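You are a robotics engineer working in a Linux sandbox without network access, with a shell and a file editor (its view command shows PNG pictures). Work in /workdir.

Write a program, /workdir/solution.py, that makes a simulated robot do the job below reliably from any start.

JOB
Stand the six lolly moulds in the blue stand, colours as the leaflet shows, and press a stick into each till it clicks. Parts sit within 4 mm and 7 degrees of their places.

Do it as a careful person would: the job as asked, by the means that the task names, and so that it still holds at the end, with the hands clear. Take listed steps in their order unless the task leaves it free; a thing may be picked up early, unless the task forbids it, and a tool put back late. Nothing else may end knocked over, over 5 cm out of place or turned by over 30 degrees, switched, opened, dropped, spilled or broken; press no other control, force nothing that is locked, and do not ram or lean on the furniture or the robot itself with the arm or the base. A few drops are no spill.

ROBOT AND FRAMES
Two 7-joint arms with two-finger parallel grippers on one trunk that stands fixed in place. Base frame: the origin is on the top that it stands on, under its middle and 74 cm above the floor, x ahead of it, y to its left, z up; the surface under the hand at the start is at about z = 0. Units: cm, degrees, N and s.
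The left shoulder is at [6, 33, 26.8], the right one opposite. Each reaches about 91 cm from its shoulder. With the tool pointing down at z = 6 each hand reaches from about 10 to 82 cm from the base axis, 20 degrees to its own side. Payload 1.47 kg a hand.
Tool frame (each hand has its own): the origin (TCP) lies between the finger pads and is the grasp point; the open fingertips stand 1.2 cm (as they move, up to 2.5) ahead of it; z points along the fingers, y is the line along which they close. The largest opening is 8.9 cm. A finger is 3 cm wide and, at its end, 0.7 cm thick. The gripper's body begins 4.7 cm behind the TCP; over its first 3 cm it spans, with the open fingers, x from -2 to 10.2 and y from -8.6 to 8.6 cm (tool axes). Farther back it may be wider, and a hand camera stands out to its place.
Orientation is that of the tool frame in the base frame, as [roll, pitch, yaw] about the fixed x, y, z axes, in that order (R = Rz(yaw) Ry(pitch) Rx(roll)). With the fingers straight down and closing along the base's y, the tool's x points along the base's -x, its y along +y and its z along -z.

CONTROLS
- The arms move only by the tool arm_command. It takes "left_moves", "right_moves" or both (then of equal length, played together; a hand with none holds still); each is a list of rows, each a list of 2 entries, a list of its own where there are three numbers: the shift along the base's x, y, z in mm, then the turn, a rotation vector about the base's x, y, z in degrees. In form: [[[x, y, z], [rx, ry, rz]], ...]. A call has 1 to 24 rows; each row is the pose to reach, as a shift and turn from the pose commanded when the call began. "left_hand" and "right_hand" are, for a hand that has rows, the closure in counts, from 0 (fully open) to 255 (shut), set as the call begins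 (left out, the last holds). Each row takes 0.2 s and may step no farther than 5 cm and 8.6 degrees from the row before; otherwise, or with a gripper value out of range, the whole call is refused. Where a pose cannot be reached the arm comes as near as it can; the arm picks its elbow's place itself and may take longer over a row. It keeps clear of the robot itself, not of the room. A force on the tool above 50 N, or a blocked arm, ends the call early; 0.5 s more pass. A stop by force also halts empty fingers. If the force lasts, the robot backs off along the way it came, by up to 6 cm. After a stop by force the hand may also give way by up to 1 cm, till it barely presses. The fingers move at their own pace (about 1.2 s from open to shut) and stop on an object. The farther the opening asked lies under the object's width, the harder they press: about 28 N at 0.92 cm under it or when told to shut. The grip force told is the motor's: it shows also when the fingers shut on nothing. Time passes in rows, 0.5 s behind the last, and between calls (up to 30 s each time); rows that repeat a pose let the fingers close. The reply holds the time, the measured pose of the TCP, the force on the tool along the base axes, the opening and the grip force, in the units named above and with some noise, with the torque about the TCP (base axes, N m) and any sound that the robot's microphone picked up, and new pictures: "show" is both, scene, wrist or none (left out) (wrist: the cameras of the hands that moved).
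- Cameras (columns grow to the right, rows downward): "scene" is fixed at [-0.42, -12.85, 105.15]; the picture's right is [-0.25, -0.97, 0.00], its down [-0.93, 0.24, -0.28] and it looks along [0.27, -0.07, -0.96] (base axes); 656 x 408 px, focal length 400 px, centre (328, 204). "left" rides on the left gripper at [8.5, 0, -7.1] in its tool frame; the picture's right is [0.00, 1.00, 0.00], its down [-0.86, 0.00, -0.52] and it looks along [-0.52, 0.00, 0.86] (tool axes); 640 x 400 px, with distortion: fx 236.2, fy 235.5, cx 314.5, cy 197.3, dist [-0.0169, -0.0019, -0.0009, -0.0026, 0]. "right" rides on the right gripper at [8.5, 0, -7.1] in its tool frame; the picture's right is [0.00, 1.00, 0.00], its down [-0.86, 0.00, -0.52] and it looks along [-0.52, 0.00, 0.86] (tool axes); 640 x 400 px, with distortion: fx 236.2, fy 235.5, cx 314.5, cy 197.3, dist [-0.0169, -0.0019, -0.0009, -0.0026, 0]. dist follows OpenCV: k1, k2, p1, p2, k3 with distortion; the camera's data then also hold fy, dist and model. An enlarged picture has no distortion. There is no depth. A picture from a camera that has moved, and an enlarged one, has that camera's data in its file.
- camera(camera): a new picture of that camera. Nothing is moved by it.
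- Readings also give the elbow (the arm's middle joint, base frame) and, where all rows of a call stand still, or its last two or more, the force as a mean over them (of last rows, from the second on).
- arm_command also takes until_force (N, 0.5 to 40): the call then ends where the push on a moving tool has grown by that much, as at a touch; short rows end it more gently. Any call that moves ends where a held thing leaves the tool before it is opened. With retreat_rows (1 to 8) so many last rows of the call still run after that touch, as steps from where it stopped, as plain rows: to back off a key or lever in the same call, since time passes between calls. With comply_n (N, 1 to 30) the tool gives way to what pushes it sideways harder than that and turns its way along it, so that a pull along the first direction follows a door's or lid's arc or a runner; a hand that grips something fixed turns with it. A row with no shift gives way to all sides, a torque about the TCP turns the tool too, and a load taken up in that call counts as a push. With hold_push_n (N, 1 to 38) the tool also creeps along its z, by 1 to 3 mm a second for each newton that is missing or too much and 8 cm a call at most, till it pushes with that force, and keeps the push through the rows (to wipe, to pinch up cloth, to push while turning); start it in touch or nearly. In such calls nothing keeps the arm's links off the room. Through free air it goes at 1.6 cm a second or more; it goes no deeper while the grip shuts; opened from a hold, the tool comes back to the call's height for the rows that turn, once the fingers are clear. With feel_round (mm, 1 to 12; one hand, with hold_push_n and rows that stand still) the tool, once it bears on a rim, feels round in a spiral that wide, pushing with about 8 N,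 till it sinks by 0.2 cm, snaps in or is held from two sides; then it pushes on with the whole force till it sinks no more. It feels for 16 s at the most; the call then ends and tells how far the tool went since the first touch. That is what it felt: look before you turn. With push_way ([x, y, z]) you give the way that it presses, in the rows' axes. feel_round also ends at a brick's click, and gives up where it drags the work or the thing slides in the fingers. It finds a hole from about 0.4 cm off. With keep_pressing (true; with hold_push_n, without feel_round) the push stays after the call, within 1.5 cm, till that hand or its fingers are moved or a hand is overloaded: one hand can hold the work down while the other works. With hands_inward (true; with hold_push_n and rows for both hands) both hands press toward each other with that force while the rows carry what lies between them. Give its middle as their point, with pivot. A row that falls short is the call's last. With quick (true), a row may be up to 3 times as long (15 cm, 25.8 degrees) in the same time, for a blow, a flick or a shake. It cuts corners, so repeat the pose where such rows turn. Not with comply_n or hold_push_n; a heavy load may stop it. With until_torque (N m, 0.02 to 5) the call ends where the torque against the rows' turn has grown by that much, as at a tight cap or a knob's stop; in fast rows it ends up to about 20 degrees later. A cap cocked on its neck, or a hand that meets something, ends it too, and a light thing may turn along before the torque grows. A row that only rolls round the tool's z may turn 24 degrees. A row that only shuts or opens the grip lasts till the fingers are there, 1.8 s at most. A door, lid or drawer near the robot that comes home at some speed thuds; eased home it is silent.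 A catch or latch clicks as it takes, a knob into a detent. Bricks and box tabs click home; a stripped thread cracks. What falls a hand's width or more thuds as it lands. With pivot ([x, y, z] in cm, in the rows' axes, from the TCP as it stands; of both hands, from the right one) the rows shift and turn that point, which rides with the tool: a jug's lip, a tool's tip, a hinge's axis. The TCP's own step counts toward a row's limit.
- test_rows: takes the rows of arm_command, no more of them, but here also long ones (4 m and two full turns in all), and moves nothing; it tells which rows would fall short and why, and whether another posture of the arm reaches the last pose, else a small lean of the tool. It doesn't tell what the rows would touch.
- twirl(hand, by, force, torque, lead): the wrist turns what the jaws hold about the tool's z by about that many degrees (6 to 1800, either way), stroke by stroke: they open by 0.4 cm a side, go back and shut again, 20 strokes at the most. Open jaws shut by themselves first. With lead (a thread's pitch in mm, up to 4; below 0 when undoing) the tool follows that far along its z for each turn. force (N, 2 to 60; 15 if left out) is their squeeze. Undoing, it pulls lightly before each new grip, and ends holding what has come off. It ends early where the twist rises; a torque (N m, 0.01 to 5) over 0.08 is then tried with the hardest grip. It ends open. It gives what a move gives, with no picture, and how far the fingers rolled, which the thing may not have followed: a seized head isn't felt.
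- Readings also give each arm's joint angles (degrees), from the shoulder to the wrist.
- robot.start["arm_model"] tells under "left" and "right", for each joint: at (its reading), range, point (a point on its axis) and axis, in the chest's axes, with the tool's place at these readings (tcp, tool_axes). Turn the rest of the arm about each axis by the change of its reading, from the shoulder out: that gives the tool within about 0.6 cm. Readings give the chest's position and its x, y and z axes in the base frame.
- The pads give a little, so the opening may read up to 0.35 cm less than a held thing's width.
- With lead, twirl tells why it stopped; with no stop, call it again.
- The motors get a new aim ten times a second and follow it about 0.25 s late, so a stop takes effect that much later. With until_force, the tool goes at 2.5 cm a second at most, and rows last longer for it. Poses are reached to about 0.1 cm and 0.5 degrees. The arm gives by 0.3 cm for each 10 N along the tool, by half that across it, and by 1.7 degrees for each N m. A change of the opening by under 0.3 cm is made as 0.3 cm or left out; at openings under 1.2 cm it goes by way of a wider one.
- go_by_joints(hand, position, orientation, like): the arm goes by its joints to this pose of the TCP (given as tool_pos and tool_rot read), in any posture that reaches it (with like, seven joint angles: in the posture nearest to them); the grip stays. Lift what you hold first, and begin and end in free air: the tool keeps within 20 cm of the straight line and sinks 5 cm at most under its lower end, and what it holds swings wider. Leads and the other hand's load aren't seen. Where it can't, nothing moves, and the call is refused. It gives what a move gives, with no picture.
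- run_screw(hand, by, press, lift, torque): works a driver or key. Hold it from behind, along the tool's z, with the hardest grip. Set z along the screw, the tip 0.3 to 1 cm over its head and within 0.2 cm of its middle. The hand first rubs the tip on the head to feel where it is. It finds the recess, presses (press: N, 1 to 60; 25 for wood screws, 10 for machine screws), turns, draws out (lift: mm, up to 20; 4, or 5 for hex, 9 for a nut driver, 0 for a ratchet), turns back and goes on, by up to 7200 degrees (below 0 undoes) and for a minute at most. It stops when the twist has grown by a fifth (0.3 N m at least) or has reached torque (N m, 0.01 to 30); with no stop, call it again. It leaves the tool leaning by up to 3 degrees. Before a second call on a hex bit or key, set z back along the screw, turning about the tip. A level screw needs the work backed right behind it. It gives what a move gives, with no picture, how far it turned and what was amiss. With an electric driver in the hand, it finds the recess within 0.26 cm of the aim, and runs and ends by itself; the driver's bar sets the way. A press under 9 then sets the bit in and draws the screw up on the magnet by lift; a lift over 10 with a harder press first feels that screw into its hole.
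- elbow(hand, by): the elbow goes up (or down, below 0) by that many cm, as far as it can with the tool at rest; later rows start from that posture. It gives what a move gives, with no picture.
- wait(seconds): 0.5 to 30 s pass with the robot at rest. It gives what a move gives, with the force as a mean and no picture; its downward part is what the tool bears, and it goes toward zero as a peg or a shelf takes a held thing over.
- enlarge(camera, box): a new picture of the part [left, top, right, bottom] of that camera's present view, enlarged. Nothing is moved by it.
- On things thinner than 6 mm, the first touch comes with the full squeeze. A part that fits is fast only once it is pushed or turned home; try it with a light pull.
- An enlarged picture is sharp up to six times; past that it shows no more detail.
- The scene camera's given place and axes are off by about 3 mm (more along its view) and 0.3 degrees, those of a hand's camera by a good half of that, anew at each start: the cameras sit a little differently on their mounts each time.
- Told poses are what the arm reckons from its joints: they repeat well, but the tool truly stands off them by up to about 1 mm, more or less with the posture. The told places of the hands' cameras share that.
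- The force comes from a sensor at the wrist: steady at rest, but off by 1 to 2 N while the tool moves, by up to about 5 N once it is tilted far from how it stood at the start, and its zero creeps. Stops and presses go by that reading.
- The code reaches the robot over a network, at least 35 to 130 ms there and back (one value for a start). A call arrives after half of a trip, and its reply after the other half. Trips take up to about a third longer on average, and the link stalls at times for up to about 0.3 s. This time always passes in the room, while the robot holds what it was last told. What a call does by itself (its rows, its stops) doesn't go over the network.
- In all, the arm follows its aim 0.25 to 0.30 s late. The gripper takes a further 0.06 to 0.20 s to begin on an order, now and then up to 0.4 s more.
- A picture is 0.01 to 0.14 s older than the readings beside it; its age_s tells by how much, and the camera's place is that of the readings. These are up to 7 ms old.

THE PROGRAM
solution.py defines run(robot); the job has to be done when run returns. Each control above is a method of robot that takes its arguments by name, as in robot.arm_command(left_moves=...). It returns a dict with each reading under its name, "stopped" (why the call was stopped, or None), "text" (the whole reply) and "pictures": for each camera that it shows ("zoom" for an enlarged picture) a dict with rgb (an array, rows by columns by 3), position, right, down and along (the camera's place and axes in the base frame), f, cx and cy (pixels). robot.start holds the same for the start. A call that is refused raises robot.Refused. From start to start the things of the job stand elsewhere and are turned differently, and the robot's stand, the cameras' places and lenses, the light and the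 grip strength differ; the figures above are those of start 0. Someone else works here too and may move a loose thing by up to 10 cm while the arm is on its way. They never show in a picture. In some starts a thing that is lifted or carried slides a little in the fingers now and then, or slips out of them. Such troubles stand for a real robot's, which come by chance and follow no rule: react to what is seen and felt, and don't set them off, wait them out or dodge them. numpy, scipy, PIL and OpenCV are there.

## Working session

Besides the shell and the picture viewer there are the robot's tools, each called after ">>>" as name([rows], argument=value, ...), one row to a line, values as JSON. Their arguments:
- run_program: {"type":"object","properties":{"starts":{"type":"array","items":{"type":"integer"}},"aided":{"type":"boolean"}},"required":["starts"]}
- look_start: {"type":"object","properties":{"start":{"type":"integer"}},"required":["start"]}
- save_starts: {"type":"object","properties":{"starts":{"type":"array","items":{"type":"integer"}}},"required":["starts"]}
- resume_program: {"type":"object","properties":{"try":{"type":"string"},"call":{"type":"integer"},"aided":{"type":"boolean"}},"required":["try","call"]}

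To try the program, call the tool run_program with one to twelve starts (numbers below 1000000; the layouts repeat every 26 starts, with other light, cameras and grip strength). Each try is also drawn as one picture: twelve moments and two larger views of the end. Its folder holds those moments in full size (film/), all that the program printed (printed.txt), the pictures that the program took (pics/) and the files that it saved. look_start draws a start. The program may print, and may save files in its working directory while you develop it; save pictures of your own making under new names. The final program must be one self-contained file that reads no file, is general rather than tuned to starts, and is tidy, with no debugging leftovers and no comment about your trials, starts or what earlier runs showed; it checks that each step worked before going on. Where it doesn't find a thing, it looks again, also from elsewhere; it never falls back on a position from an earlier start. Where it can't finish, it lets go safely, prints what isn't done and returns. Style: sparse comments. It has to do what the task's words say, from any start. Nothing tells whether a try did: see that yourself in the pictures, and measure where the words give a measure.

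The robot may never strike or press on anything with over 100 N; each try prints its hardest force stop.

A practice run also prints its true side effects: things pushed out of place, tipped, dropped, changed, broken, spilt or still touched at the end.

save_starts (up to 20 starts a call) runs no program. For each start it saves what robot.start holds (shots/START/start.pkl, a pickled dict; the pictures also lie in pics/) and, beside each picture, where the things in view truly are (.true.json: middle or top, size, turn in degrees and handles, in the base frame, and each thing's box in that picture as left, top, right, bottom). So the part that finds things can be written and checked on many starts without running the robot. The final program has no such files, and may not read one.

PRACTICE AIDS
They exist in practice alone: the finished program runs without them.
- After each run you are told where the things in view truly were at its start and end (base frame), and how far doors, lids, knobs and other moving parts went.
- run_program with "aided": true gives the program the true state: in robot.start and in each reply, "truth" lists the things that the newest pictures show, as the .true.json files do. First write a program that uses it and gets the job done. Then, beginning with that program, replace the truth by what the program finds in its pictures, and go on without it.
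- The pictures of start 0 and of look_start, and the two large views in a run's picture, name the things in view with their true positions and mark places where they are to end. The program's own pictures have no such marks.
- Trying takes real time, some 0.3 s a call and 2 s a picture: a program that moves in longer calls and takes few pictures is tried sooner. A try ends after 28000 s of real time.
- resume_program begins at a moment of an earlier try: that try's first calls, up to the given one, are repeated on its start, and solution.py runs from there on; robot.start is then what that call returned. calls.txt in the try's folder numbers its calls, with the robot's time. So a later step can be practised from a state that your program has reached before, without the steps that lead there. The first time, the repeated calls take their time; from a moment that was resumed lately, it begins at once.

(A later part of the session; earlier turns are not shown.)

View /workdir/viz/a.png

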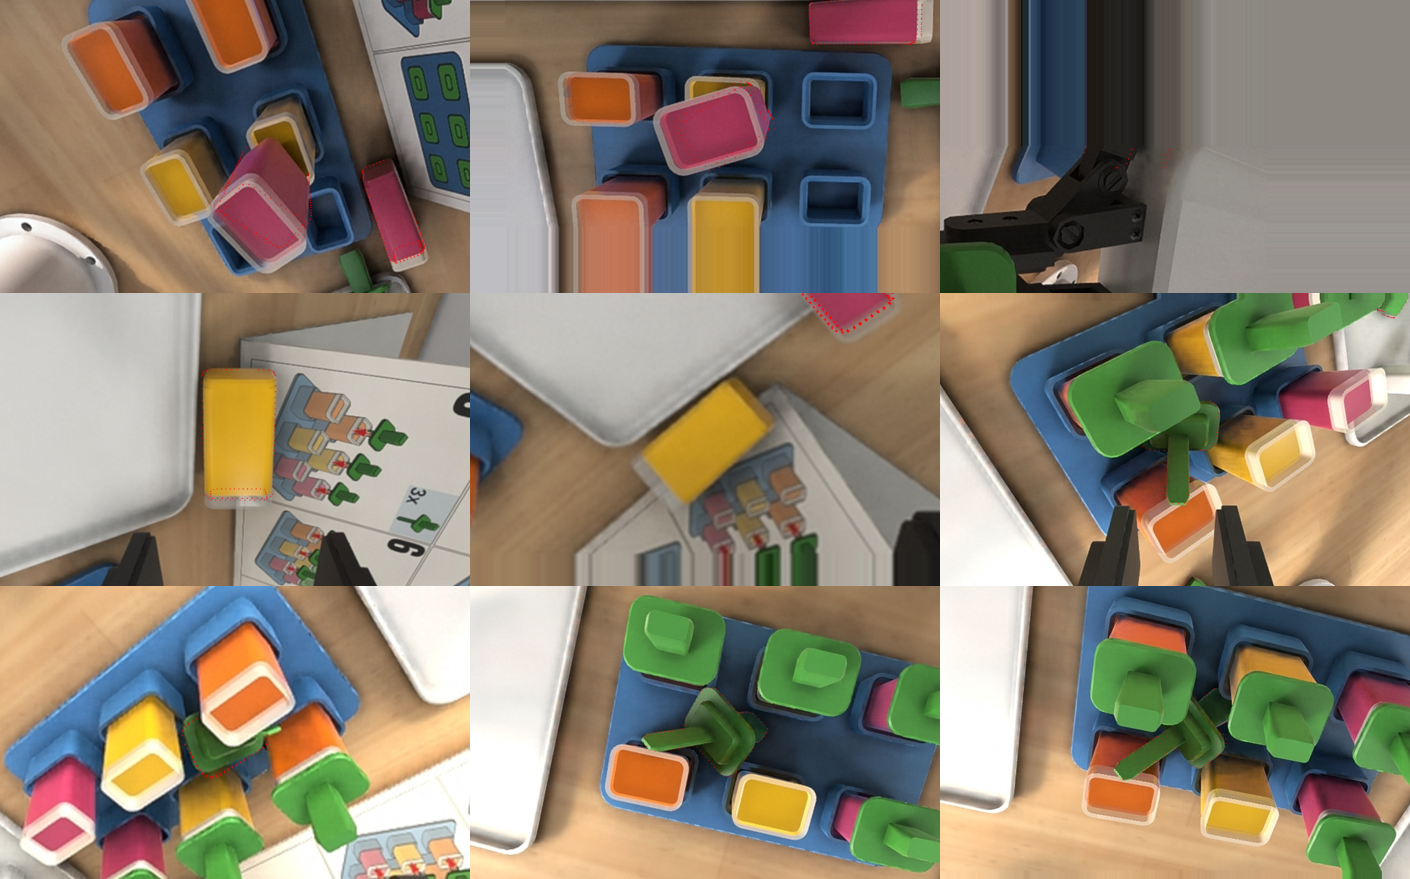

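```bash
cd /workdir && wc -l dev/p*.py && cat dev/p1_core.py dev/p2_see.py
```

```text
  197 dev/p1_core.py
  246 dev/p2_see.py
  326 dev/p3_things.py
  175 dev/p4_scene.py
  244 dev/p5_arm.py
  551 dev/p6_job.py
 1739 total
"""Stands six lolly moulds in the stand as the leaflet shows and clicks a stick into each.

Lengths are in cm and angles in degrees. Poses are 4x4 matrices in the base frame.
"""
import copy
import heapq
import itertools
import re
from collections import Counter
from contextlib import suppress
from dataclasses import dataclass, replace
from functools import cache

import cv2
import numpy as np
from numpy.linalg import inv, norm
from scipy import ndimage
from scipy.spatial.transform import Rotation


class Setback(Exception):
    """A step did not work and may be tried again."""


# ---------------------------------------------------------------- geometry

def pose(axes=np.eye(3), at=(0, 0, 0)):
    m = np.eye(4)
    m[:3, :3], m[:3, 3] = axes, at
    return m


def shift(x=0.0, y=0.0, z=0.0):
    return pose(at=(x, y, z))


def turn(axis, angle):
    c, s = np.cos(np.radians(angle)), np.sin(np.radians(angle))
    i, j = {"x": (1, 2), "y": (2, 0), "z": (0, 1)}[axis]
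    m = np.eye(4)
    m[i, i], m[i, j], m[j, i], m[j, j] = c, -s, s, c
    return m


def twist(step):
    return pose(Rotation.from_rotvec(step[3:]).as_matrix(), step[:3])


def apply(m, points):
    return np.asarray(points, float) @ m[:3, :3].T + m[:3, 3]


def unit(v):
    return np.asarray(v, float) / norm(v)


def frame(x, z, at=(0, 0, 0)):
    z = unit(z)
    y = unit(np.cross(z, x))
    return pose(np.column_stack([np.cross(y, z), y, z]), at)


def wrap(angle, period=360):
    return (angle + period / 2) % period - period / 2


def heading(v):
    return np.degrees(np.arctan2(v[1], v[0]))


def ray(angle):
    return turn("z", angle)[:3, 0]


def tilt(m):
    return np.degrees(np.arccos(np.clip(m[2, 2], -1, 1)))


def gap(a, b):
    return norm(a[:3, 3] - b[:3, 3])


def angle_between(a, b):
    return np.degrees(np.arccos(np.clip((np.trace(a[:3, :3].T @ b[:3, :3]) - 1) / 2, -1, 1)))


def blend(a, b, t):
    way = Rotation.from_matrix(b[:3, :3] @ a[:3, :3].T).as_rotvec()
    return pose(Rotation.from_rotvec(way * t).as_matrix() @ a[:3, :3], a[:3, 3] + (b[:3, 3] - a[:3, 3]) * t)


def straight(start, goal, step=3.5):
    count = int(np.ceil(max(gap(start, goal) / step, angle_between(start, goal) / 7.5) - 0.02))
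    return [blend(start, goal, k / count) for k in range(1, count + 1)]


def flat(x, y, yaw, z=0.0):
    return shift(x, y, z) @ turn("z", yaw)


DOWN = turn("x", 180)
HALF_TURN = turn("z", 180)


def nearer_flip(m, other):
    """The pose of a thing that looks the same after a half turn, whichever way is nearer the other."""
    return min(m, m @ HALF_TURN, key=lambda option: angle_between(option, other))


def outline(length, width, radius, z, per_corner=4):
    """A rectangle with rounded corners at height z."""
    points = []
    for k, (sx, sy) in enumerate(((1, 1), (-1, 1), (-1, -1), (1, -1))):
        for a in np.radians(90 * k + np.linspace(0, 90, per_corner)):
            points.append((sx * (length / 2 - radius) + radius * np.cos(a),
                           sy * (width / 2 - radius) + radius * np.sin(a), z))
    return np.array(points)


def loft(*sections):
    return np.vstack([outline(*s) for s in sections])


def corners(box):
    return np.array(list(itertools.product(*np.reshape(box, (3, 2)))), float)


def lattice(box, pitch):
    axes = [np.linspace(a, b, int(np.ceil((b - a) / pitch)) + 1) for a, b in np.reshape(box, (3, 2))]
    return np.stack(np.meshgrid(*axes, indexing="ij"), -1).reshape(-1, 3)


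def along_loop(loop, pitch):
    """Evenly spaced points on a closed polygon, with their directions."""
    edges = np.roll(loop, -1, 0) - loop
    lengths = np.maximum(norm(edges, axis=1), 1e-9)
    ends = np.cumsum(lengths)
    count = max(int(ends[-1] / pitch), 4)
    s = (np.arange(count) + 0.5) * ends[-1] / count
    k = np.searchsorted(ends, s)
    ways = edges[k] / lengths[k, None]
    return loop[k] + ways * (s - ends[k] + lengths[k])[:, None], ways


def cheapest(options, surcharge, priced=False):
    """Yields the options of a (cost, option) list by total cost, working out only the surcharges needed."""
    heap = [(cost, n, False, option) for n, (cost, option) in enumerate(options) if cost < np.inf]
    heapq.heapify(heap)
    while heap:
        cost, n, complete, option = heapq.heappop(heap)
        if complete:
            yield (cost, option) if priced else option
        elif (more := surcharge(option)) < np.inf:
            heapq.heappush(heap, (cost + more, n, True, option))


# ---------------------------------------------------------------- the hand

OPEN = 8.9


def fingertip(width):
    """How far the fingertips stand ahead of the TCP at this opening."""
    return np.sqrt(5.47 ** 2 - (width / 2 - 0.9) ** 2) - 2.97


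def hand_boxes(width):
    """The hand's half at y > 0, as boxes (x0, x1, y0, y1, z0, z1) in the tool frame."""
    w, t = width / 2, fingertip(width)
    elbow = 6.0 + 0.6 * w
    return np.array([
        (-1.6, 1.6, w, w + 0.72, t - 4.3, t),
        (-0.85, 0.85, w, w + 1.38, t - 4.3, t - 0.8),
        (-1.4, 1.4, w, w + 1.8, t - 5.2, t - 4.1),
        (-1.0, 1.0, w + 1.0, w + 3.2, t - 6.5, t - 4.9),
        (-1.4, 1.4, min(w, 1.8), max(w + 1.8, 3.2), -5.0, t - 4.6),
        (-1.2, 1.2, w + 2.0, elbow, -9.0, t - 5.8),
        (-2.6, 2.6, 0, 5.2, -7.0, -4.6),
        (-3.9, 3.9, 0, 5.2, -26.0, -6.0),
        (-6.2, -3.0, 0, 2.2, -14.0, -7.4),
        (3.0, 10.4, 0, 2.2, -12.0, -5.6)])


def both_halves(boxes):
    """The corners of these boxes and of their mirror images."""
    return np.vstack([corners(box) * (1, side, 1) for box in boxes for side in (1, -1)])


def clearance(tool, boxes, cloud, limit=4.0, arriving=True):
    """How far a hand stays from these points, as it arrives along its own z or else just where it stands."""
    x, y, z = np.float32(apply(inv(tool), cloud).T)
    y = np.abs(y)
    x0, x1, y0, y1, z0, z1 = np.float32(boxes.T[..., None])
    near = (x > x0.min() - limit) & (x < x1.max() + limit) & (y < y1.max() + limit) & (z < z1.max() + limit)
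    x, y, z = x[near], y[near], z[near]
    apart = np.maximum.reduce([x0 - x, x - x1, y0 - y, y - y1, z0 - 8 * arriving - z, z - z1])
    return float(apart.min(initial=limit))


# ---------------------------------------------------------------- seeing

def ramp(value, low, high):
    return np.clip((value - low) / (high - low), 0, 1)


def sample(image, uv):
    line = np.float32(uv).reshape(-1, 2)
    sheet = np.resize(line, (len(line) // 256 + 1, 256, 2))
    values = cv2.remap(image, sheet, None, cv2.INTER_LINEAR, borderMode=cv2.BORDER_REPLICATE)
    return values.reshape(-1, *image.shape[2:])[:len(line)].reshape(*uv.shape[:-1], *image.shape[2:])


class View:
    """A picture from a hand's camera, with maps of its colours."""

    def __init__(self, picture, tool, width):
        self.tool = tool
        self.rgb = np.float32(picture["rgb"])
        self.size = np.array(self.rgb.shape[1::-1])
        self.focal = picture["f"]
        self.centre = np.array([picture["cx"], picture["cy"]]) - 0.5
        self.eye = np.array(picture["position"], float)
        self.axes = np.column_stack([picture[k] for k in ("right", "down", "along")])
        self.fingers = Hand(tool, width, parts=7)
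        log = np.log(cv2.GaussianBlur(self.rgb, (0, 0), 0.7) + 8)
        self.chroma = log[..., :2] - log[..., 1:]
        red, yellow = self.chroma[..., 0], self.chroma[..., 1]
        self.maps = {
            "green": ramp(np.minimum(-red, yellow), 0.06, 0.22),
            "blue": ramp(np.minimum(-red, -yellow), 0.04, 0.16),
            "cool": ramp(-red, 0.1, 0.25),
            "vivid": norm(self.chroma, axis=2) * np.where(red > 0, 3, 0).astype(np.float32),
            "dark": ramp(log[..., 0], 4.7, 4.0),
            "fruit": ramp(np.maximum(red - 0.36, np.minimum(red, yellow / 2 - 0.28)), 0, 0.12),
            "pale": ramp(np.abs(red) + np.abs(yellow), 0.6, 0.1) * ramp(log[..., 1], 3.8, 4.4)}

    def moved(self, m):
        view = copy.copy(self)
        view.eye, view.axes = apply(m, self.eye), m[:3, :3] @ self.axes
        return view

    def corrected(self, mount_error):
        return self.moved(pose(at=self.tool[:3, :3] @ mount_error))

    def project(self, points):
        local = (points - self.eye) @ self.axes
        return self.focal * local[..., :2] / np.maximum(local[..., 2:], 1e-3) + self.centre

    def scale(self, points):
        """Pixels per cm at these points."""
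        return self.focal / np.maximum((points - self.eye) @ self.axes[:, 2], 1.0)

    def at(self, image, points):
        return sample(image, self.project(points))

    def sees(self, points, things=(), slack=0.4):
        uv = self.project(points)
        seen = ((uv > 1) & (uv < self.size - 2)).all(-1) & ((points - self.eye) @ self.axes[:, 2] > 1)
        seen[seen] = ~self.fingers.hides(self.eye, points[seen], 0.0)
        for thing in things:
            seen[seen] = ~thing.hides(self.eye, points[seen], slack)
        return seen

    def paint(self, things):
        canvas = np.zeros(self.size[::-1], np.uint8)
        for points in (solid for thing in things for solid in thing.solids()):
            if ((points - self.eye) @ self.axes[:, 2]).min() > 0.5:
                cv2.fillConvexPoly(canvas, cv2.convexHull(np.int32(8 * self.project(points) + 4)), 1, shift=3)
        return canvas


def match(views, colour, templates, area, pitch, yaws, things=(), count=1, apart=3.0, enough=2):
    """Slides weighted point templates over the area. Returns the best (score, template's index, pose)."""
    reach = int(max(norm(p[:, :2], axis=1).max() for p, _ in templates) / pitch) + 2
    xs, ys = (np.arange(a - reach * pitch, b + reach * pitch, pitch) for a, b in np.reshape(area, (2, 2)))
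    nx, ny = len(xs) - 2 * reach, len(ys) - 2 * reach
    layers = {}
    for level in {round(z / pitch) for p, _ in templates for z in p[:, 2]}:
        points = np.stack(np.meshgrid(xs, ys, level * pitch, indexing="ij"), -1).reshape(-1, 3)
        seen = np.array([v.sees(points, things) for v in views])
        value = np.array([v.at(v.maps[colour], points) for v in views])
        mean = (value * seen).sum(0) / np.maximum(seen.sum(0), enough)
        layers[level] = np.float32(mean ** 2).reshape(len(xs), len(ys))
    found = []
    for index, (points, weights) in enumerate(templates):
        for yaw in yaws:
            score = np.zeros((nx, ny), np.float32)
            cells = np.rint(apply(turn("z", yaw), points) / pitch).astype(int) + (reach, reach, 0)
            for (i, j, level), weight in zip(cells, np.float32(weights)):
                score += weight * layers[level][i:i + nx, j:j + ny]
            for _ in range(count):
                i, j = np.unravel_index(score.argmax(), score.shape)
                found.append((float(score[i, j]), index, flat(xs[i + reach], ys[j + reach], yaw)))
                r = int(apart / pitch)
                score[max(i - r, 0):i + r + 1, max(j - r, 0):j + r + 1] = -9
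    return sorted(found, key=lambda f: -f[0])


def distinct(things, count, apart, angle=180):
    """The first things of the list that differ from each other in place or in turn."""
    kept = []
    for thing in things:
        middle = thing.middle
        if not any(norm(middle - at) < apart and angle_between(nearer_flip(thing.pose, k.pose), k.pose) < angle
                   for k, at in kept):
            kept.append((thing, middle))
            if len(kept) == count:
                break
    return [thing for thing, _ in kept]


def contrast(inside, outside):
    """A template that scores 1 where the colour fills the inside and is missing outside."""
    weights = np.r_[np.full(len(inside), 1 / len(inside)), np.full(len(outside), -1 / max(len(outside), 1))]
    return np.vstack([inside, np.reshape(outside, (-1, 3))]), weights


def edge_profiles(thing, view, things, steps):
    """Points on a thing's edges, their normals, and how clear an edge the picture shows along these."""
    contours = thing.contours(view)
    points, ways = map(np.concatenate, zip(*contours, *thing.creases(view)))
    seen = view.sees(points, [t for t in things if t is not thing or thing.loops])
    on_contour = seen[:sum(len(p) for p, _ in contours)].sum()
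    points, ways = points[seen], ways[seen]
    normals = np.cross(ways, points - view.eye)
    normals /= np.maximum(norm(normals, axis=1, keepdims=True), 1e-9)
    pixel = np.maximum(1 / view.scale(points)[:, None], steps[1] - steps[0])

    def across(image, half):
        return [view.at(image, points[:, None] + normals[:, None] * (steps + d)[..., None]) for d in (-half, half)]

    inner, outer = across(view.rgb, 0.8 * pixel)
    slope = norm(inner - outer, axis=-1)
    peaks = slope * np.pad(slope[:, 1:-1] >= np.maximum(slope[:, :-2], slope[:, 2:]), ((0, 0), (1, 1)))
    peaks /= norm(inner + outer, axis=-1) / 2 + 60
    if thing.outlined:
        inner, outer = across(view.maps[thing.outlined], 2 * pixel)
        peaks[:on_contour] *= np.clip(inner - outer, 0, 1)[:on_contour]
    return points, normals, peaks / (peaks + 0.1)


def refine(thing, views, things, spread, reaches=(0.5, 0.3, 0.2, 0.15), axes=np.eye(3)):
    """Pulls a thing's edges onto those in the pictures. Returns how well they then agree, from 0 to 1.

    The spread tells how far the pose may be off along and about the axes.
    """
    both = np.kron(np.eye(2), axes)
    prior = both @ np.diag(np.r_[spread[:3], np.radians(spread[3:])] ** -2.0) @ both.T
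    dice = np.random.default_rng(0).normal(size=(500, 6)) * np.linspace(0, 1.3, 500)[:, None] ** 0.5
    moved, agreement = np.zeros(6), 0.0
    for reach in reaches:
        steps = np.linspace(-2, 2, 41) * reach
        points, normals, clear = map(np.concatenate, zip(*(edge_profiles(thing, v, things, steps) for v in views)))
        if len(points) < 12:
            return 0.0
        centre, each = thing.pose[:3, 3], np.arange(len(points))
        rows = np.hstack([normals, np.cross(points - centre, normals)])
        tries = dice @ inv(np.linalg.cholesky(rows.T @ rows * 4 / len(points) / reach ** 2 + prior))
        blurred = ndimage.gaussian_filter1d(clear, 2.0, axis=1, mode="constant") * 5
        cells = np.clip(np.rint(tries @ rows.T * 10 / reach).astype(int) + 20, 0, 40)
        step = tries[np.argmax(blurred[each, cells].sum(1) - ((tries + moved) @ prior * (tries + moved)).sum(1))]
        for gate in reach * np.array([0.6, 0.5, 0.4, 0.4]):
            near = clear * np.exp(-0.5 * ((steps - (rows @ step)[:, None]) / gate) ** 2)
            offsets, weights = steps[near.argmax(1)], near.max(1) / 0.15 ** 2
            step = np.linalg.solve(rows.T * weights @ rows + prior, rows.T * weights @ offsets - prior @ moved)
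        thing.pose = pose(at=centre) @ twist(step) @ pose(at=-centre) @ thing.pose
        moved += step
        agreement = near.max(1).mean()
    return agreement


class Evidence:
    """What speaks for and against a thing of one colour, at each pixel of some views."""

    def __init__(self, views, kind, cover):
        self.views, self.values = views, []
        for view in views:
            value = (1 + kind.opacity) * view.maps[kind.colour] - kind.opacity
            hidden = view.paint([view.fingers, *cover]) > 0
            self.values.append(np.where(hidden, np.maximum(value, 0), value))

    def without(self, things):
        rest = copy.copy(self)
        rest.values = [np.where(cv2.dilate(view.paint(things), None) > 0, 0, value)
                       for view, value in zip(self.views, self.values)]
        return rest

    def support(self, thing):
        """The mean area in a view, in square cm, that the thing accounts for."""
        areas = []
        for view, value in zip(self.views, self.values):
            mask = view.paint([thing])
            if mask.any():
                areas.append(cv2.mean(value, mask)[0] * cv2.countNonZero(mask) / view.scale(thing.middle) ** 2)
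        return sum(areas) / max(len(areas), min(len(self.views), 2))

    def left_over(self, region):
        """The largest area of the colour that any view shows in this region, thin fringes aside."""
        areas = []
        for view, value in zip(self.views, self.values):
            scale = view.scale(region.middle)
            fringe = np.ones((int(0.4 * scale) + 1,) * 2, np.uint8)
            mask = cv2.morphologyEx(view.paint([region]) * (value > 0.5), cv2.MORPH_OPEN, fringe)
            areas.append(cv2.countNonZero(mask) / scale ** 2)
        return max(areas)


def explain(evidence, families, count, things):
    """Picks and refines up to so many guesses from these families, till they account for the colour in the views."""
    def best_beside(others, rival=None):
        rest, tried = evidence.without(others), [rival, *rival.twins()] if rival else []
        for family in families:
            free = (g for g in family if all(norm(g.middle - o.middle) > g.elbow_room for o in others))
            tried += [g for g in heapq.nlargest(5, free, key=rest.support) if rest.support(g) > g.least_support / 4]
        tried = [copy.copy(g) for g in tried]
        for guess in tried:
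            guess.agreement = refine(guess, evidence.views, things + others, guess.spread, (0.6, 0.4, 0.25, 0.15))
            guess.support = rest.support(guess) * (guess.lowest > -0.7)
        best = max(tried, key=lambda g: g.support * (0.1 + g.agreement), default=None)
        return [best] if best and best.support > best.least_support else []

    chosen = []
    while len(chosen) < count and (more := best_beside(chosen)):
        chosen += more
    for thing in list(chosen):
        chosen.remove(thing)
        chosen += best_beside(chosen, thing)
    return chosen


def hue(views, points):
    """The angle of the colour at these points: it grows from red through orange to yellow."""
    return heading(sum(view.at(view.chroma, points)[view.sees(points)].sum(0) for view in views))


def mount_error(views):
    """How far a hand's camera sits from its told place, by how its open fingers appear."""
    fingers = OpenFingers(np.eye(4))
    views = [view.moved(inv(view.tool)) for view in views]
    for view in views:
        view.fingers = Thing(np.eye(4))
    agreement = refine(fingers, views, [], (0.3, 0.3, 0.3, 0.01, 0.01, 0.01), (0.3, 0.2, 0.1, 0.07))
    return -fingers.pose[:3, 3] if agreement > 0.25 else np.zeros(3)
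```

```bash
cd /workdir && cat dev/p3_things.py dev/p4_scene.py
```

```text
# ---------------------------------------------------------------- the things

def slab(length, width, low, high, x=0.0, y=0.0):
    return x - length / 2, x + length / 2, y - width / 2, y + width / 2, low, high


def ring(length, width, z, pitch):
    return along_loop(outline(length, width, 0.01, z), pitch)[0]


@cache
def skin(boxes, pitch):
    """Points on the surface of the union of the boxes."""
    points = np.vstack([lattice(box, pitch) for box in boxes])
    limits, exposed = np.array(boxes), np.zeros(len(points), bool)
    for nudge in np.vstack([np.eye(3), -np.eye(3)]) * 0.01:
        p = (points + nudge)[:, None]
        exposed |= ~((p >= limits[:, ::2] - 1e-6) & (p <= limits[:, 1::2] + 1e-6)).all(2).any(1)
    return points[exposed]


class Thing:
    """Boxes give its bulk, loops its sharp edges and hulls the convex parts of its outline."""

    boxes, loops, hulls = [], [], []
    outlined = None
    pitch = 0.5

    def __init__(self, place):
        self.pose = place

    @property
    def cloud(self):
        return apply(self.pose, skin(tuple(map(tuple, self.boxes)), self.pitch))

    @property
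    def middle(self):
        return apply(self.pose, (np.min(self.boxes, 0)[::2] + np.max(self.boxes, 0)[1::2]) / 2)

    def distance(self, points):
        local, boxes = apply(inv(self.pose), points)[:, None], np.array(self.boxes)
        beyond = np.maximum(boxes[:, ::2] - local, local - boxes[:, 1::2])
        return (norm(np.maximum(beyond, 0), axis=2) + np.minimum(beyond.max(2), 0)).min(1)

    def hides(self, eye, points, slack):
        back = inv(self.pose)
        eye, rays = apply(back, eye), np.float32((points - eye) @ back[:3, :3].T).T + np.float32(1e-7)
        end = 1 - slack / norm(rays, axis=0)
        hidden = np.zeros(len(points), bool)
        for box in self.boxes:
            low, high = (np.float32(np.array(box[k::2]) - eye)[:, None] / rays for k in (0, 1))
            enter, leave = np.minimum(low, high).max(0), np.maximum(low, high).min(0)
            hidden |= (enter < leave) & (enter < end) & (enter > 0)
        return hidden

    def solids(self):
        return [apply(self.pose, h) for h in self.hulls or map(corners, self.boxes)]

    def contours(self, view):
        """Points on its outline, and their directions."""
        return contour(view, [apply(self.pose, h) for h in self.hulls])

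    def creases(self, view):
        return [along_loop(apply(self.pose, loop), self.pitch) for loop in self.loops]


def contour(view, hulls, common=False):
    """The outline of all the hulls together, or of the part of the picture that they have in common."""
    rims = [h[cv2.convexHull(np.float32(view.project(h)), returnPoints=False)[:, 0]] for h in hulls]
    found = []
    for rim in rims:
        points, ways = along_loop(rim, 0.3)
        keep = np.ones(len(points), bool)
        for other in rims:
            if other is not rim:
                keep &= within(view.project(other), view.project(points)) == common
        found.append((points[keep], ways[keep]))
    return found


def within(polygon, uv):
    sides = np.roll(polygon, -1, 0) - polygon
    offset = uv[:, None] - polygon
    return (sides[:, 0] * offset[..., 1] - sides[:, 1] * offset[..., 0] >= -norm(sides, axis=1)).all(1)


class Hand(Thing):
    pitch = 0.8

    def __init__(self, place, width, parts=None):
        super().__init__(place)
        half = hand_boxes(round(width, 1))[:parts]
        self.boxes = [*half, *half[:, [0, 1, 3, 2, 4, 5]] * (1, 1, -1, -1, 1, 1)]


class Region(Thing):
    def __init__(self, middle, size, height):
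        super().__init__(shift(*middle[:2]))
        self.boxes = [slab(size, size, 0, height)]


class OpenFingers(Thing):
    hulls = [corners(box) * (1, side, 1) for side in (1, -1)
             for box in ((-1.5, 1.5, 4.45, 5.2, -2.7, 1.12), (-0.8, 0.8, 5.0, 5.77, -2.7, 0.25))]
    outlined = "dark"


class Trunk(Thing):
    boxes = [slab(10, 10, 0, 4.2), (-12, 6.4, -3.2, 3.2, 4, 9.5), (-5, 0, -2, 2, 9, 60)]
    boxes += [slab(12, 12, 0, 34, 6, y) for y in (33, -33)]
    pitch = 1.0


class Leaflet(Thing):
    """A card that leans back, with y pointing away from the reader."""

    colour = "cool"
    face = shift(y=-9.88) @ turn("x", 60.2)
    boxes = [(-21.7, 21.7, 0.573 * z - 10.3, 9.7, z, z + 2.1) for z in np.arange(13) * 2.1]
    pitch = 1.2
    drawn = [(-21, 21, 0.6, 30.6), (-20, 20, 1.3, 27.5), (-10, 10, 1.3, 14.4), (0, 10, 14.4, 27.5), (10.6, 19.6, 4.1, 9.8)]
    loops = list(apply(face, [corners((*d, 0, 0))[[0, 2, 6, 4]] for d in drawn]))
    template = contrast(apply(face, np.vstack([lattice((-18, -12.5, 18.8, 20.4, 0, 0), 1.1),
                                               lattice((11.5, 18.5, 5, 9, 0, 0), 2.2)])),
                        apply(face, np.vstack([lattice((-19, -11, 15.5, 23.5, 0, 0), 8),
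                                               lattice((11, 19, 2, 11.5, 0, 0), 10),
                                               lattice((-16, 16, 29, 29, 0, 0), 8)])))
    step_icons = apply(face, [(-1.5, 25.9, 0), (8.6, 25.9, 0), (18.6, 25.9, 0)])
    finished_row = apply(face, [(2.1, 7.3, 0), (4.45, 6.7, 0), (6.85, 6.1, 0)])


class Wall(Thing):
    """The room behind the leaflet, which the arms keep out of."""

    depth = 10
    boxes = [(-75, 75, depth, depth, 0, 66)]
    pitch = 3.0


class Stand(Thing):
    colour = "blue"
    seats = [shift(x, y, 0.8) for y in (3.6, -3.6) for x in (-7.2, 0, 7.2)]
    boxes = [slab(22.4, 14, 0, 0.5)] + [slab(5.1, 3.8, 0.5, 3.6, *s[:2, 3]) for s in seats]
    loops = [outline(22.4, 14, 1.4, 0.4)] + [outline(*size, 3.6) + (*s[:2, 3], 0) for s in seats
                                            for size in ((5.15, 3.85, 0.7), (4.65, 3.35, 0.5))]
    template = contrast(np.vstack([lattice(slab(20.4, 12, 0, 0), 3), ring(18.6, 10.2, 3, 3)]), ring(25.4, 17, 0, 2))


class Tray(Thing):
    colour = "pale"
    boxes = [slab(0.6, 22, 0, 1.3, x=x) for x in (-12.2, 12.2)] + [slab(25, 0.6, 0, 1.3, y=y) for y in (-10.7, 10.7)]
    loops = [outline(25, 22, 1.2, 1.2)]
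    template = contrast(ring(22.6, 19.6, 1, 1.5), ring(27.4, 24.4, 1, 1.5))
    posts = []

    def floor(self, points):
        return 0.5 * (np.abs(apply(inv(self.pose), points)[:, :2]) < (12.5, 11)).all(1)


class StickTray(Tray):
    posts = [(x, y) for x in (-7.5, 0, 7.5) for y in (5, -5)]
    boxes = Tray.boxes + [slab(*size, 0.5, 6.2, *p) for p in posts for size in ((2.8, 1.5), (2.2, 2.1))]
    loops = Tray.loops + [outline(*size, 6.2) + (*p, 0) for p in posts for size in ((2.8, 2.1, 0.5), (1.5, 0.85, 0.05))]


@dataclass(eq=False)
class Grasp:
    pose: np.ndarray  # the tool in the part's frame, before the fingers close
    settled: np.ndarray  # the same once the pads have squared the part up
    site: str
    width: float
    opening: float
    cost: float
    square: bool = True


class Part(Thing):
    """A thing to be put in place, where its z points up.

    Grasps at the "top" are fit for that. Those at its other sites serve to hand it over.
    """

    pitch = 0.35
    spread = (0.7, 0.7, 0.7, 15, 15, 15)

    @property
    def lowest(self):
        return np.vstack(self.solids())[:, 2].min()

    def twins(self):
        """Other poses in which it would look much the same."""
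        return []

    @staticmethod
    def stands_from(grasp):
        """Whether a hand that holds it so can stand it on the table."""
        return False

    @classmethod
    def resting(cls, leans, spins, heights):
        turns = [turn("x", lean) @ turn("z", spin) for lean in leans for spin in (spins if lean % 180 else (0,))]
        return [shift(z=z - apply(m, np.vstack(cls.hulls))[:, 2].min()) @ m for m in turns for z in heights]

    @classmethod
    def side_grasps(cls):
        own = cls(np.eye(4)).cloud
        for site, yaw, width, along, half_x, half_z, cost in cls.sites:
            patch = lattice((-half_x, half_x, 0, 0, -half_z, half_z), 0.4)
            tip, shut = fingertip(width), hand_boxes(width + 0.5)
            for angle, depth, aside in itertools.product(range(0, 360, 15), cls.depths, cls.asides):
                m = turn("y", angle) @ shift(aside, 0, depth - tip)
                local = apply(inv(m), patch)
                bite = np.minimum(1.5 - np.abs(local[:, 0]), tip - local[:, 2]).max()
                m = shift(z=along) @ turn("z", yaw) @ m
                if bite < 0.55 or clearance(m, shut, own) < 0.2:
                    continue
                for askew, play in ((0, 1.7), (0, 1.0)) + ((20, 1.7), (-20, 1.7)) * (cost < 0.3):
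                    if clearance(turn("z", askew) @ m, hand_boxes(width + play), own) > 0.25:
                        total = cost + max(1.2 - bite, 0) + 0.2 * abs(aside) + 0.3 * max(0.5 - depth, 0)
                        total += abs(askew) / 30 + (1.7 - play) / 2
                        yield Grasp(turn("z", askew) @ m, m, site, width, width + play, total, not askew)

    @classmethod
    @cache
    def grasps(cls):
        return [replace(g, pose=g.pose @ m, settled=g.settled @ m)
                for g in (*cls.top_grasps(), *cls.side_grasps()) for m in (np.eye(4), HALF_TURN)]


class Mould(Part):
    """Its origin is under its foot. The filling shows through the wall and through the opening."""

    name, colour, outlined, opacity = "mould", "fruit", "vivid", 0.15
    boxes = [slab(4.4, 2.4, 5.5, 8), slab(3.7, 3.1, 5.5, 8), slab(4.1, 2.8, 0, 5.5)]
    hulls = [loft((3.8, 2.5, 0.5, 0.15), (4.3, 3.0, 0.6, 7.05))]
    window = [outline(3.75, 2.45, 0.35, z) for z in (7.35, 8)]
    core = np.vstack([lattice(slab(2.6, 1.4, 6.3, 6.3), 0.7), lattice(slab(2, 1, 1.8, 4.8), 1.5)])
    elbow_room, least_support = 2.6, 3.0
    seat, depth, short, pinch = np.eye(4), 6.0, 0.3, 0.5
    sides = [(-70, 22), (0, 0), (70, 22)]
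    # name, turn that brings the closing line onto y, width, height, half sizes of the patch, cost
    sites = [("body", yaw, width + z / 13, z, half, 0.6, 0.3 + abs(z - 3.6) / 6)
             for yaw, width, half in ((0, 2.65, 1.7), (90, 3.95, 1.1)) for z in (1.8, 3.6, 5.4)]
    depths, asides = (-1.0, -0.2, 0.5, 1.0), (0,)

    @property
    def upright(self):
        return tilt(self.pose) < 5

    @property
    def spread(self):
        return (0.7, 0.7, 0.3, 0.3, 0.3, 20) if self.upright else Part.spread

    def twins(self):
        turns = [] if self.upright else [turn("x", 180), turn("z", 90), turn("x", 180) @ turn("z", 90)]
        poses = [self.pose @ shift(z=3.6) @ m @ shift(z=-3.6) for m in turns]
        return [Mould(m) for m in poses if tilt(m) < 135]

    @staticmethod
    def stands_from(grasp):
        return grasp.site == "top"

    def hue(self, views):
        z = 7.3 if tilt(self.pose) < 45 else 4
        return hue(views, apply(self.pose, lattice(slab(1.6, 0.8, z, z), 0.4)))

    def contours(self, view):
        return super().contours(view) + contour(view, [apply(self.pose, w) for w in self.window], common=True)

    @classmethod
    def attitudes(cls):
        return [cls.resting([0], [0], [0.4]), cls.resting((25, 50, 70, 88, 102), (0, 90), [0.4])]

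    @classmethod
    def perches(cls):
        return [cls.resting([0], [0], [3.7]), cls.resting(range(15, 121, 15), (0, 45, 90, 135), (0.6, 2.1, 3.7, 6))]

    @staticmethod
    def top_grasps():
        for (yaw, width), lean, aside, high, play in itertools.product(
                ((0, 3.1), (90, 4.4)), (0, 12, -12, 22, -22), (0, 0.7, -0.7), (0, 0.9, 1.8), (1.8, 1.0)):
            m = turn("z", yaw) @ shift(aside, 0, 6.0 + high) @ turn("y", lean) @ shift(z=1.2) @ DOWN
            cost = yaw / 200 + abs(lean) / 30 + abs(aside) + 0.5 * high + (1.8 - play) / 2
            yield Grasp(m, m, "top", width, width + play, cost)


class Stick(Part):
    """Its origin is under the flange, with z towards the handle."""

    name, colour, outlined, opacity = "stick", "green", "green", 0.7
    boxes = [slab(2.2, 1.2, 1.8, 4.25), slab(1.8, 1.2, 0.4, 1.8), slab(5, 2.7, 0, 0.4), slab(4, 3.7, 0, 0.4),
             slab(3.6, 2.3, -0.7, 0), slab(1.15, 0.3, -5.95, -0.7)]
    hulls = [loft((1.6, 1.2, 0.3, 0.4), (2.2, 1.2, 0.3, 3.4), (1.8, 1.15, 0.3, 4.2)),
             loft((5, 3.7, 0.8, 0), (5, 3.7, 0.8, 0.4)),
             loft((3.6, 2.3, 0.35, 0), (3.6, 2.3, 0.35, -0.35), (3.25, 1.95, 0.3, -0.7)),
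             loft((1.15, 0.3, 0.02, -0.7), (1.15, 0.3, 0.02, -5.5), (0.7, 0.3, 0.02, -5.95))]
    core = np.vstack([lattice(slab(1, 0, 1.2, 3.8), 1), ring(4.2, 2.9, 0.1, 1), lattice(slab(0, 0, -5.4, -0.5), 0.5)])
    elbow_room, least_support = 1.5, 4.0
    seat, depth, short, pinch = shift(z=7.95), 6.0, 0.6, OPEN
    sides = [(-120, 26), (0, 0), (0, 26), (120, 26)]
    sites = [("handle", 0, 1.2, 2.9, 0.6, 0.8, 0.0), ("handle", 90, 2.2, 3.3, 0.3, 0.2, 0.2),
             ("flange", 0, 3.7, 0.2, 1.5, 0.1, 0.4), ("flange", 90, 5.0, 0.2, 0.9, 0.1, 0.4),
             ("blade", 0, 0.3, -3.8, 0.4, 1.2, 0.0), ("blade", 90, 1.15, -3.8, 0.1, 1.2, 0.8)]
    depths, asides = (-0.2, 0.5, 1.0, 1.7), (0, 0.9, -0.9, 1.7, -1.7)

    def creases(self, view):
        """The ends of the handle's top, which show how far off a stick is that the camera's own hand holds."""
        points, ways = along_loop(outline(1.8, 1.15, 0.3, 4.2), 0.12)
        ends = (np.abs(ways[:, 1]) > 0.9) & (6 < apply(inv(self.pose), view.eye)[2] < 14)
        return [(apply(self.pose, points[ends]), ways[ends] @ self.pose[:3, :3].T)]

    @classmethod
    def attitudes(cls):
        return [[shift(z=6.9)] + cls.resting((30, 50, 61, 72, 81, 90, 100, 109, 118), (0, 45, 90, 135), (0.25, 1.1))]

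    @classmethod
    def perches(cls):
        return [cls.resting(range(0, 181, 20), (0, 60, 120), np.arange(0.6, 10, 1.1))]

    @staticmethod
    def top_grasps():
        for (yaw, width), lean, high in itertools.product(((0, 1.2), (90, 2.2)), (0, 12, -12, 22, -22), (0, 0.8)):
            m = turn("z", yaw) @ shift(z=1.9 + abs(lean) / 45 + high) @ turn("y", lean) @ shift(z=1.3) @ DOWN
            yield Grasp(m, m, "top", width, width + 1.6, yaw / 150 + abs(lean) / 20 + high)


# ---------------------------------------------------------------- the table as known

TABLE = (4, 80, -85, 65)


def around(points, margin):
    points = np.reshape(points, (-1, 3))
    return np.column_stack([points.min(0) - margin, points.max(0) + margin])[:2].ravel()


def locate(kind, views, area, things, last=None):
    """Finds the leaflet, the stand or a tray in the area. Returns None if it isn't there."""
    yaws = range(0, 360 if kind is Leaflet else 180, 4)
    score, _, place = match(views, kind.colour, [kind.template], area, 0.8, yaws)[0]
    guesses = [kind(place)] * (score > 0.25) + ([kind(last.pose)] if last else [])
    for guess in guesses:
        cover = things + [guess] * (kind is not Leaflet)
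        guess.agreement = refine(guess, views, cover, (1.5, 1.5, 0.1, 0.15, 0.15, 5), (1.0, 0.6, 0.3, 0.15))
    best = max(guesses, key=lambda g: g.agreement, default=None)
    if best is None or best.agreement < 0.2:
        return None
    if last:
        best.pose = nearer_flip(best.pose, last.pose)
    return best


class Scene:
    def __init__(self):
        self.fixed = [Trunk(np.eye(4))]
        self.leaflet = self.stand = self.hues = None
        self.trays = {}
        self.loose = {Mould: [], Stick: []}
        self.done = {Mould: set(), Stick: set()}

    def seat(self, kind, k):
        return self.stand.pose @ Stand.seats[k] @ kind.seat

    def seated(self):
        return [kind(self.seat(kind, k)) for kind, seats in self.done.items() for k in seats]

    def things(self, *skip):
        found = self.fixed + [self.stand, *self.trays.values()] + self.loose[Mould] + self.loose[Stick] + self.seated()
        return [thing for thing in found if thing and thing not in skip]

    def floor(self, points):
        return max((tray.floor(points).max() for tray in self.trays.values()), default=0.0)

    def missing(self, kind):
        return 6 - len(self.done[kind]) - len(self.loose[kind])

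    def sits(self, part, k, leeway=1):
        seat = nearer_flip(self.seat(type(part), k), part.pose)
        return gap(part.pose, seat) < 0.42 * leeway and angle_between(part.pose, seat) < 7 * leeway

    def on_stand(self, part):
        return bool((np.abs(apply(inv(self.stand.pose), part.middle)[:2]) < (12, 8)).all())

    def headroom(self, links):
        """How much further each posture's joints could come to the leaflet or the wall behind it."""
        if not self.leaflet:
            return np.full(len(links), np.inf)
        x, y, z = np.moveaxis(apply(inv(self.leaflet.pose), links), -1, 0)
        before = apply(inv(self.leaflet.pose @ Leaflet.face), links)[..., 2]
        card = np.maximum(np.maximum(np.abs(x) - 21.7, z - 27), before)
        return np.minimum(Wall.depth - y, card).min(1) - 7.5

    def find_fixtures(self, views):
        if not self.leaflet and (leaflet := locate(Leaflet, views, TABLE, [])):
            self.leaflet = leaflet
            self.fixed += [leaflet, Wall(leaflet.pose)]
        if self.leaflet and not self.stand and (stand := locate(Stand, views, TABLE, self.fixed)):
            stand.pose = nearer_flip(stand.pose, self.leaflet.pose)
            self.stand = stand
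        return self.stand is not None

    def follow_stand(self, views, cover=()):
        things = self.things(self.stand) + list(cover)
        stand = locate(Stand, views, around(self.stand.pose[:3, 3], 14), things, self.stand)
        self.stand = stand or self.stand
        return stand is not None

    def follow_tray(self, kind, views, middle):
        last = self.trays.get(kind)
        if sum(view.sees(middle[None])[0] for view in views) >= min(len(views), 2):
            if tray := locate(Tray if kind is Mould else StickTray, views, around(middle, 13), self.things(last), last):
                self.trays[kind] = tray

    def follow_fixtures(self, kind, views, spots):
        if all(view.sees(self.stand.pose[None, :3, 3])[0] for view in views):
            self.follow_stand(views)
        for owner, tray in list(self.trays.items()):
            self.follow_tray(owner, views, tray.pose[:3, 3])
        if kind not in self.trays and len(spots) > 2:
            self.follow_tray(kind, views, np.median(spots, axis=0))

    def seen_in_seat(self, kind, k, view, cover=()):
        """The part that the view shows in seat k, or None."""
        part = kind(self.seat(kind, k))
        things = [t for t in self.things() if gap(t.pose, part.pose) > 0.5] + list(cover)
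        agreement = refine(part, [view], things, (0.15, 0.15, 0.1, 1, 1, 3), (0.3, 0.2, 0.1, 0.07))
        return part if agreement > 0.2 and self.sits(part, k) else None

    def spots(self, kind, views):
        """Places where wide views show the colour of this kind of part."""
        blobs = [contrast(lattice(slab(1, 1, z, z + 1), 0.5), []) for z in (1.5, 6.5)]
        found = match(views, kind.colour, blobs, TABLE, 0.6, [0], self.fixed + self.seated(), count=12)
        return [place[:3, 3] for score, _, place in found if score > 0.3]

    def find_parts(self, kind, views, area):
        """Lists the loose parts of this kind in the area anew."""
        def inside(part):
            return area[0] < part.pose[0, 3] < area[1] and area[2] < part.pose[1, 3] < area[3]

        self.loose[kind] = [part for part in self.loose[kind] if not inside(part)]
        evidence = self.evidence(kind, views)
        families = [self.guess(kind, views, area, attitudes) for attitudes in kind.attitudes()]
        families[0] += [kind(m) for m in self.niches(kind)]
        if evidence.left_over(Region(self.stand.middle, 22, 9)) > 3 and (self.done[Mould] or self.hues is not None):
            families += [self.guess(kind, views, around(self.stand.cloud, 3), perches) for perches in kind.perches()]
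        found = explain(evidence, [list(filter(inside, f)) for f in families], self.missing(kind), self.things())
        for part in found:
            part.shade = part.hue(views) if kind is Mould else None
        self.loose[kind] += found

    def guess(self, kind, views, area, attitudes):
        """Rough poses that fit the colour in the views, several for each place."""
        templates = [contrast(apply(m, kind.core), []) for m in attitudes]
        hits = match(views, kind.colour, templates, area, 0.45, range(0, 360, 10), self.cover(), count=8, apart=2.5)
        hits = [kind(place @ attitudes[index]) for score, index, place in hits[:6000] if score > 0.1]
        middles = np.reshape([hit.middle for hit in hits], (-1, 3))
        return [guess for seed in distinct(hits, 12, 2.5) for guess in
                distinct(itertools.compress(hits, norm((middles - seed.middle)[:, :2], axis=1) < 2), 12, 1.2, 22)]

    def niches(self, kind):
        """Where a part may stand upright: in a socket, a mould or a post."""
        places = [self.seat(kind, k) for k in range(6) if k not in self.done[kind]]
        if kind is Stick and Stick in self.trays:
            places += [self.trays[Stick].pose @ flat(*post, yaw, 6.9) for post in StickTray.posts for yaw in (0, 20, -20)]
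        return places

    def cover(self):
        return [t for t in self.things(*self.loose[Mould], *self.loose[Stick]) if not isinstance(t, (Wall, Trunk))]

    def evidence(self, kind, views, *skip):
        """The colour of this kind that the known things, but those skipped, don't account for."""
        known = [t for t in self.things(*skip) if isinstance(t, (kind, Leaflet))]
        return Evidence(views, kind, self.cover() + self.loose[Mould if kind is Stick else Stick]).without(known)

    def learn_flavours(self):
        """Sorts the moulds into three pairs by colour, and tells whether these are plainly apart."""
        if self.missing(Mould):
            return False
        shades = np.sort([mould.shade for mould in self.loose[Mould]])
        self.hues = shades.reshape(3, 2).mean(1)
        return np.diff(shades)[1::2].min() > 1.3 * np.diff(shades)[::2].max()

    def flavour(self, mould):
        return int(np.abs(self.hues - mould.shade).argmin())

    def follow_part(self, part, view):
        """Refines a part and its neighbours in a close view. Tells whether they are all as expected."""
        kind = type(part)
        if Stick in self.trays and gap(self.trays[Stick].pose, part.pose) < 18:
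            self.follow_tray(Stick, [view], self.trays[Stick].pose[:3, 3])
        for other in self.loose[kind]:
            if gap(other.pose, part.pose) < 14:
                moved, spread = copy.copy(other), np.multiply(other.spread, 0.4)
                other.agreement = refine(moved, [view], self.things(other), spread, (0.5, 0.3, 0.15, 0.1))
                if other.agreement > 0.22:
                    other.pose = moved.pose
        coloured = self.evidence(kind, [view], part).support(part) > kind.least_support / 2
        return (part.agreement > (0.22 if coloured else 0.3)
                and self.evidence(kind, [view]).left_over(Region(part.middle, 11, 7)) < 2.5)
```

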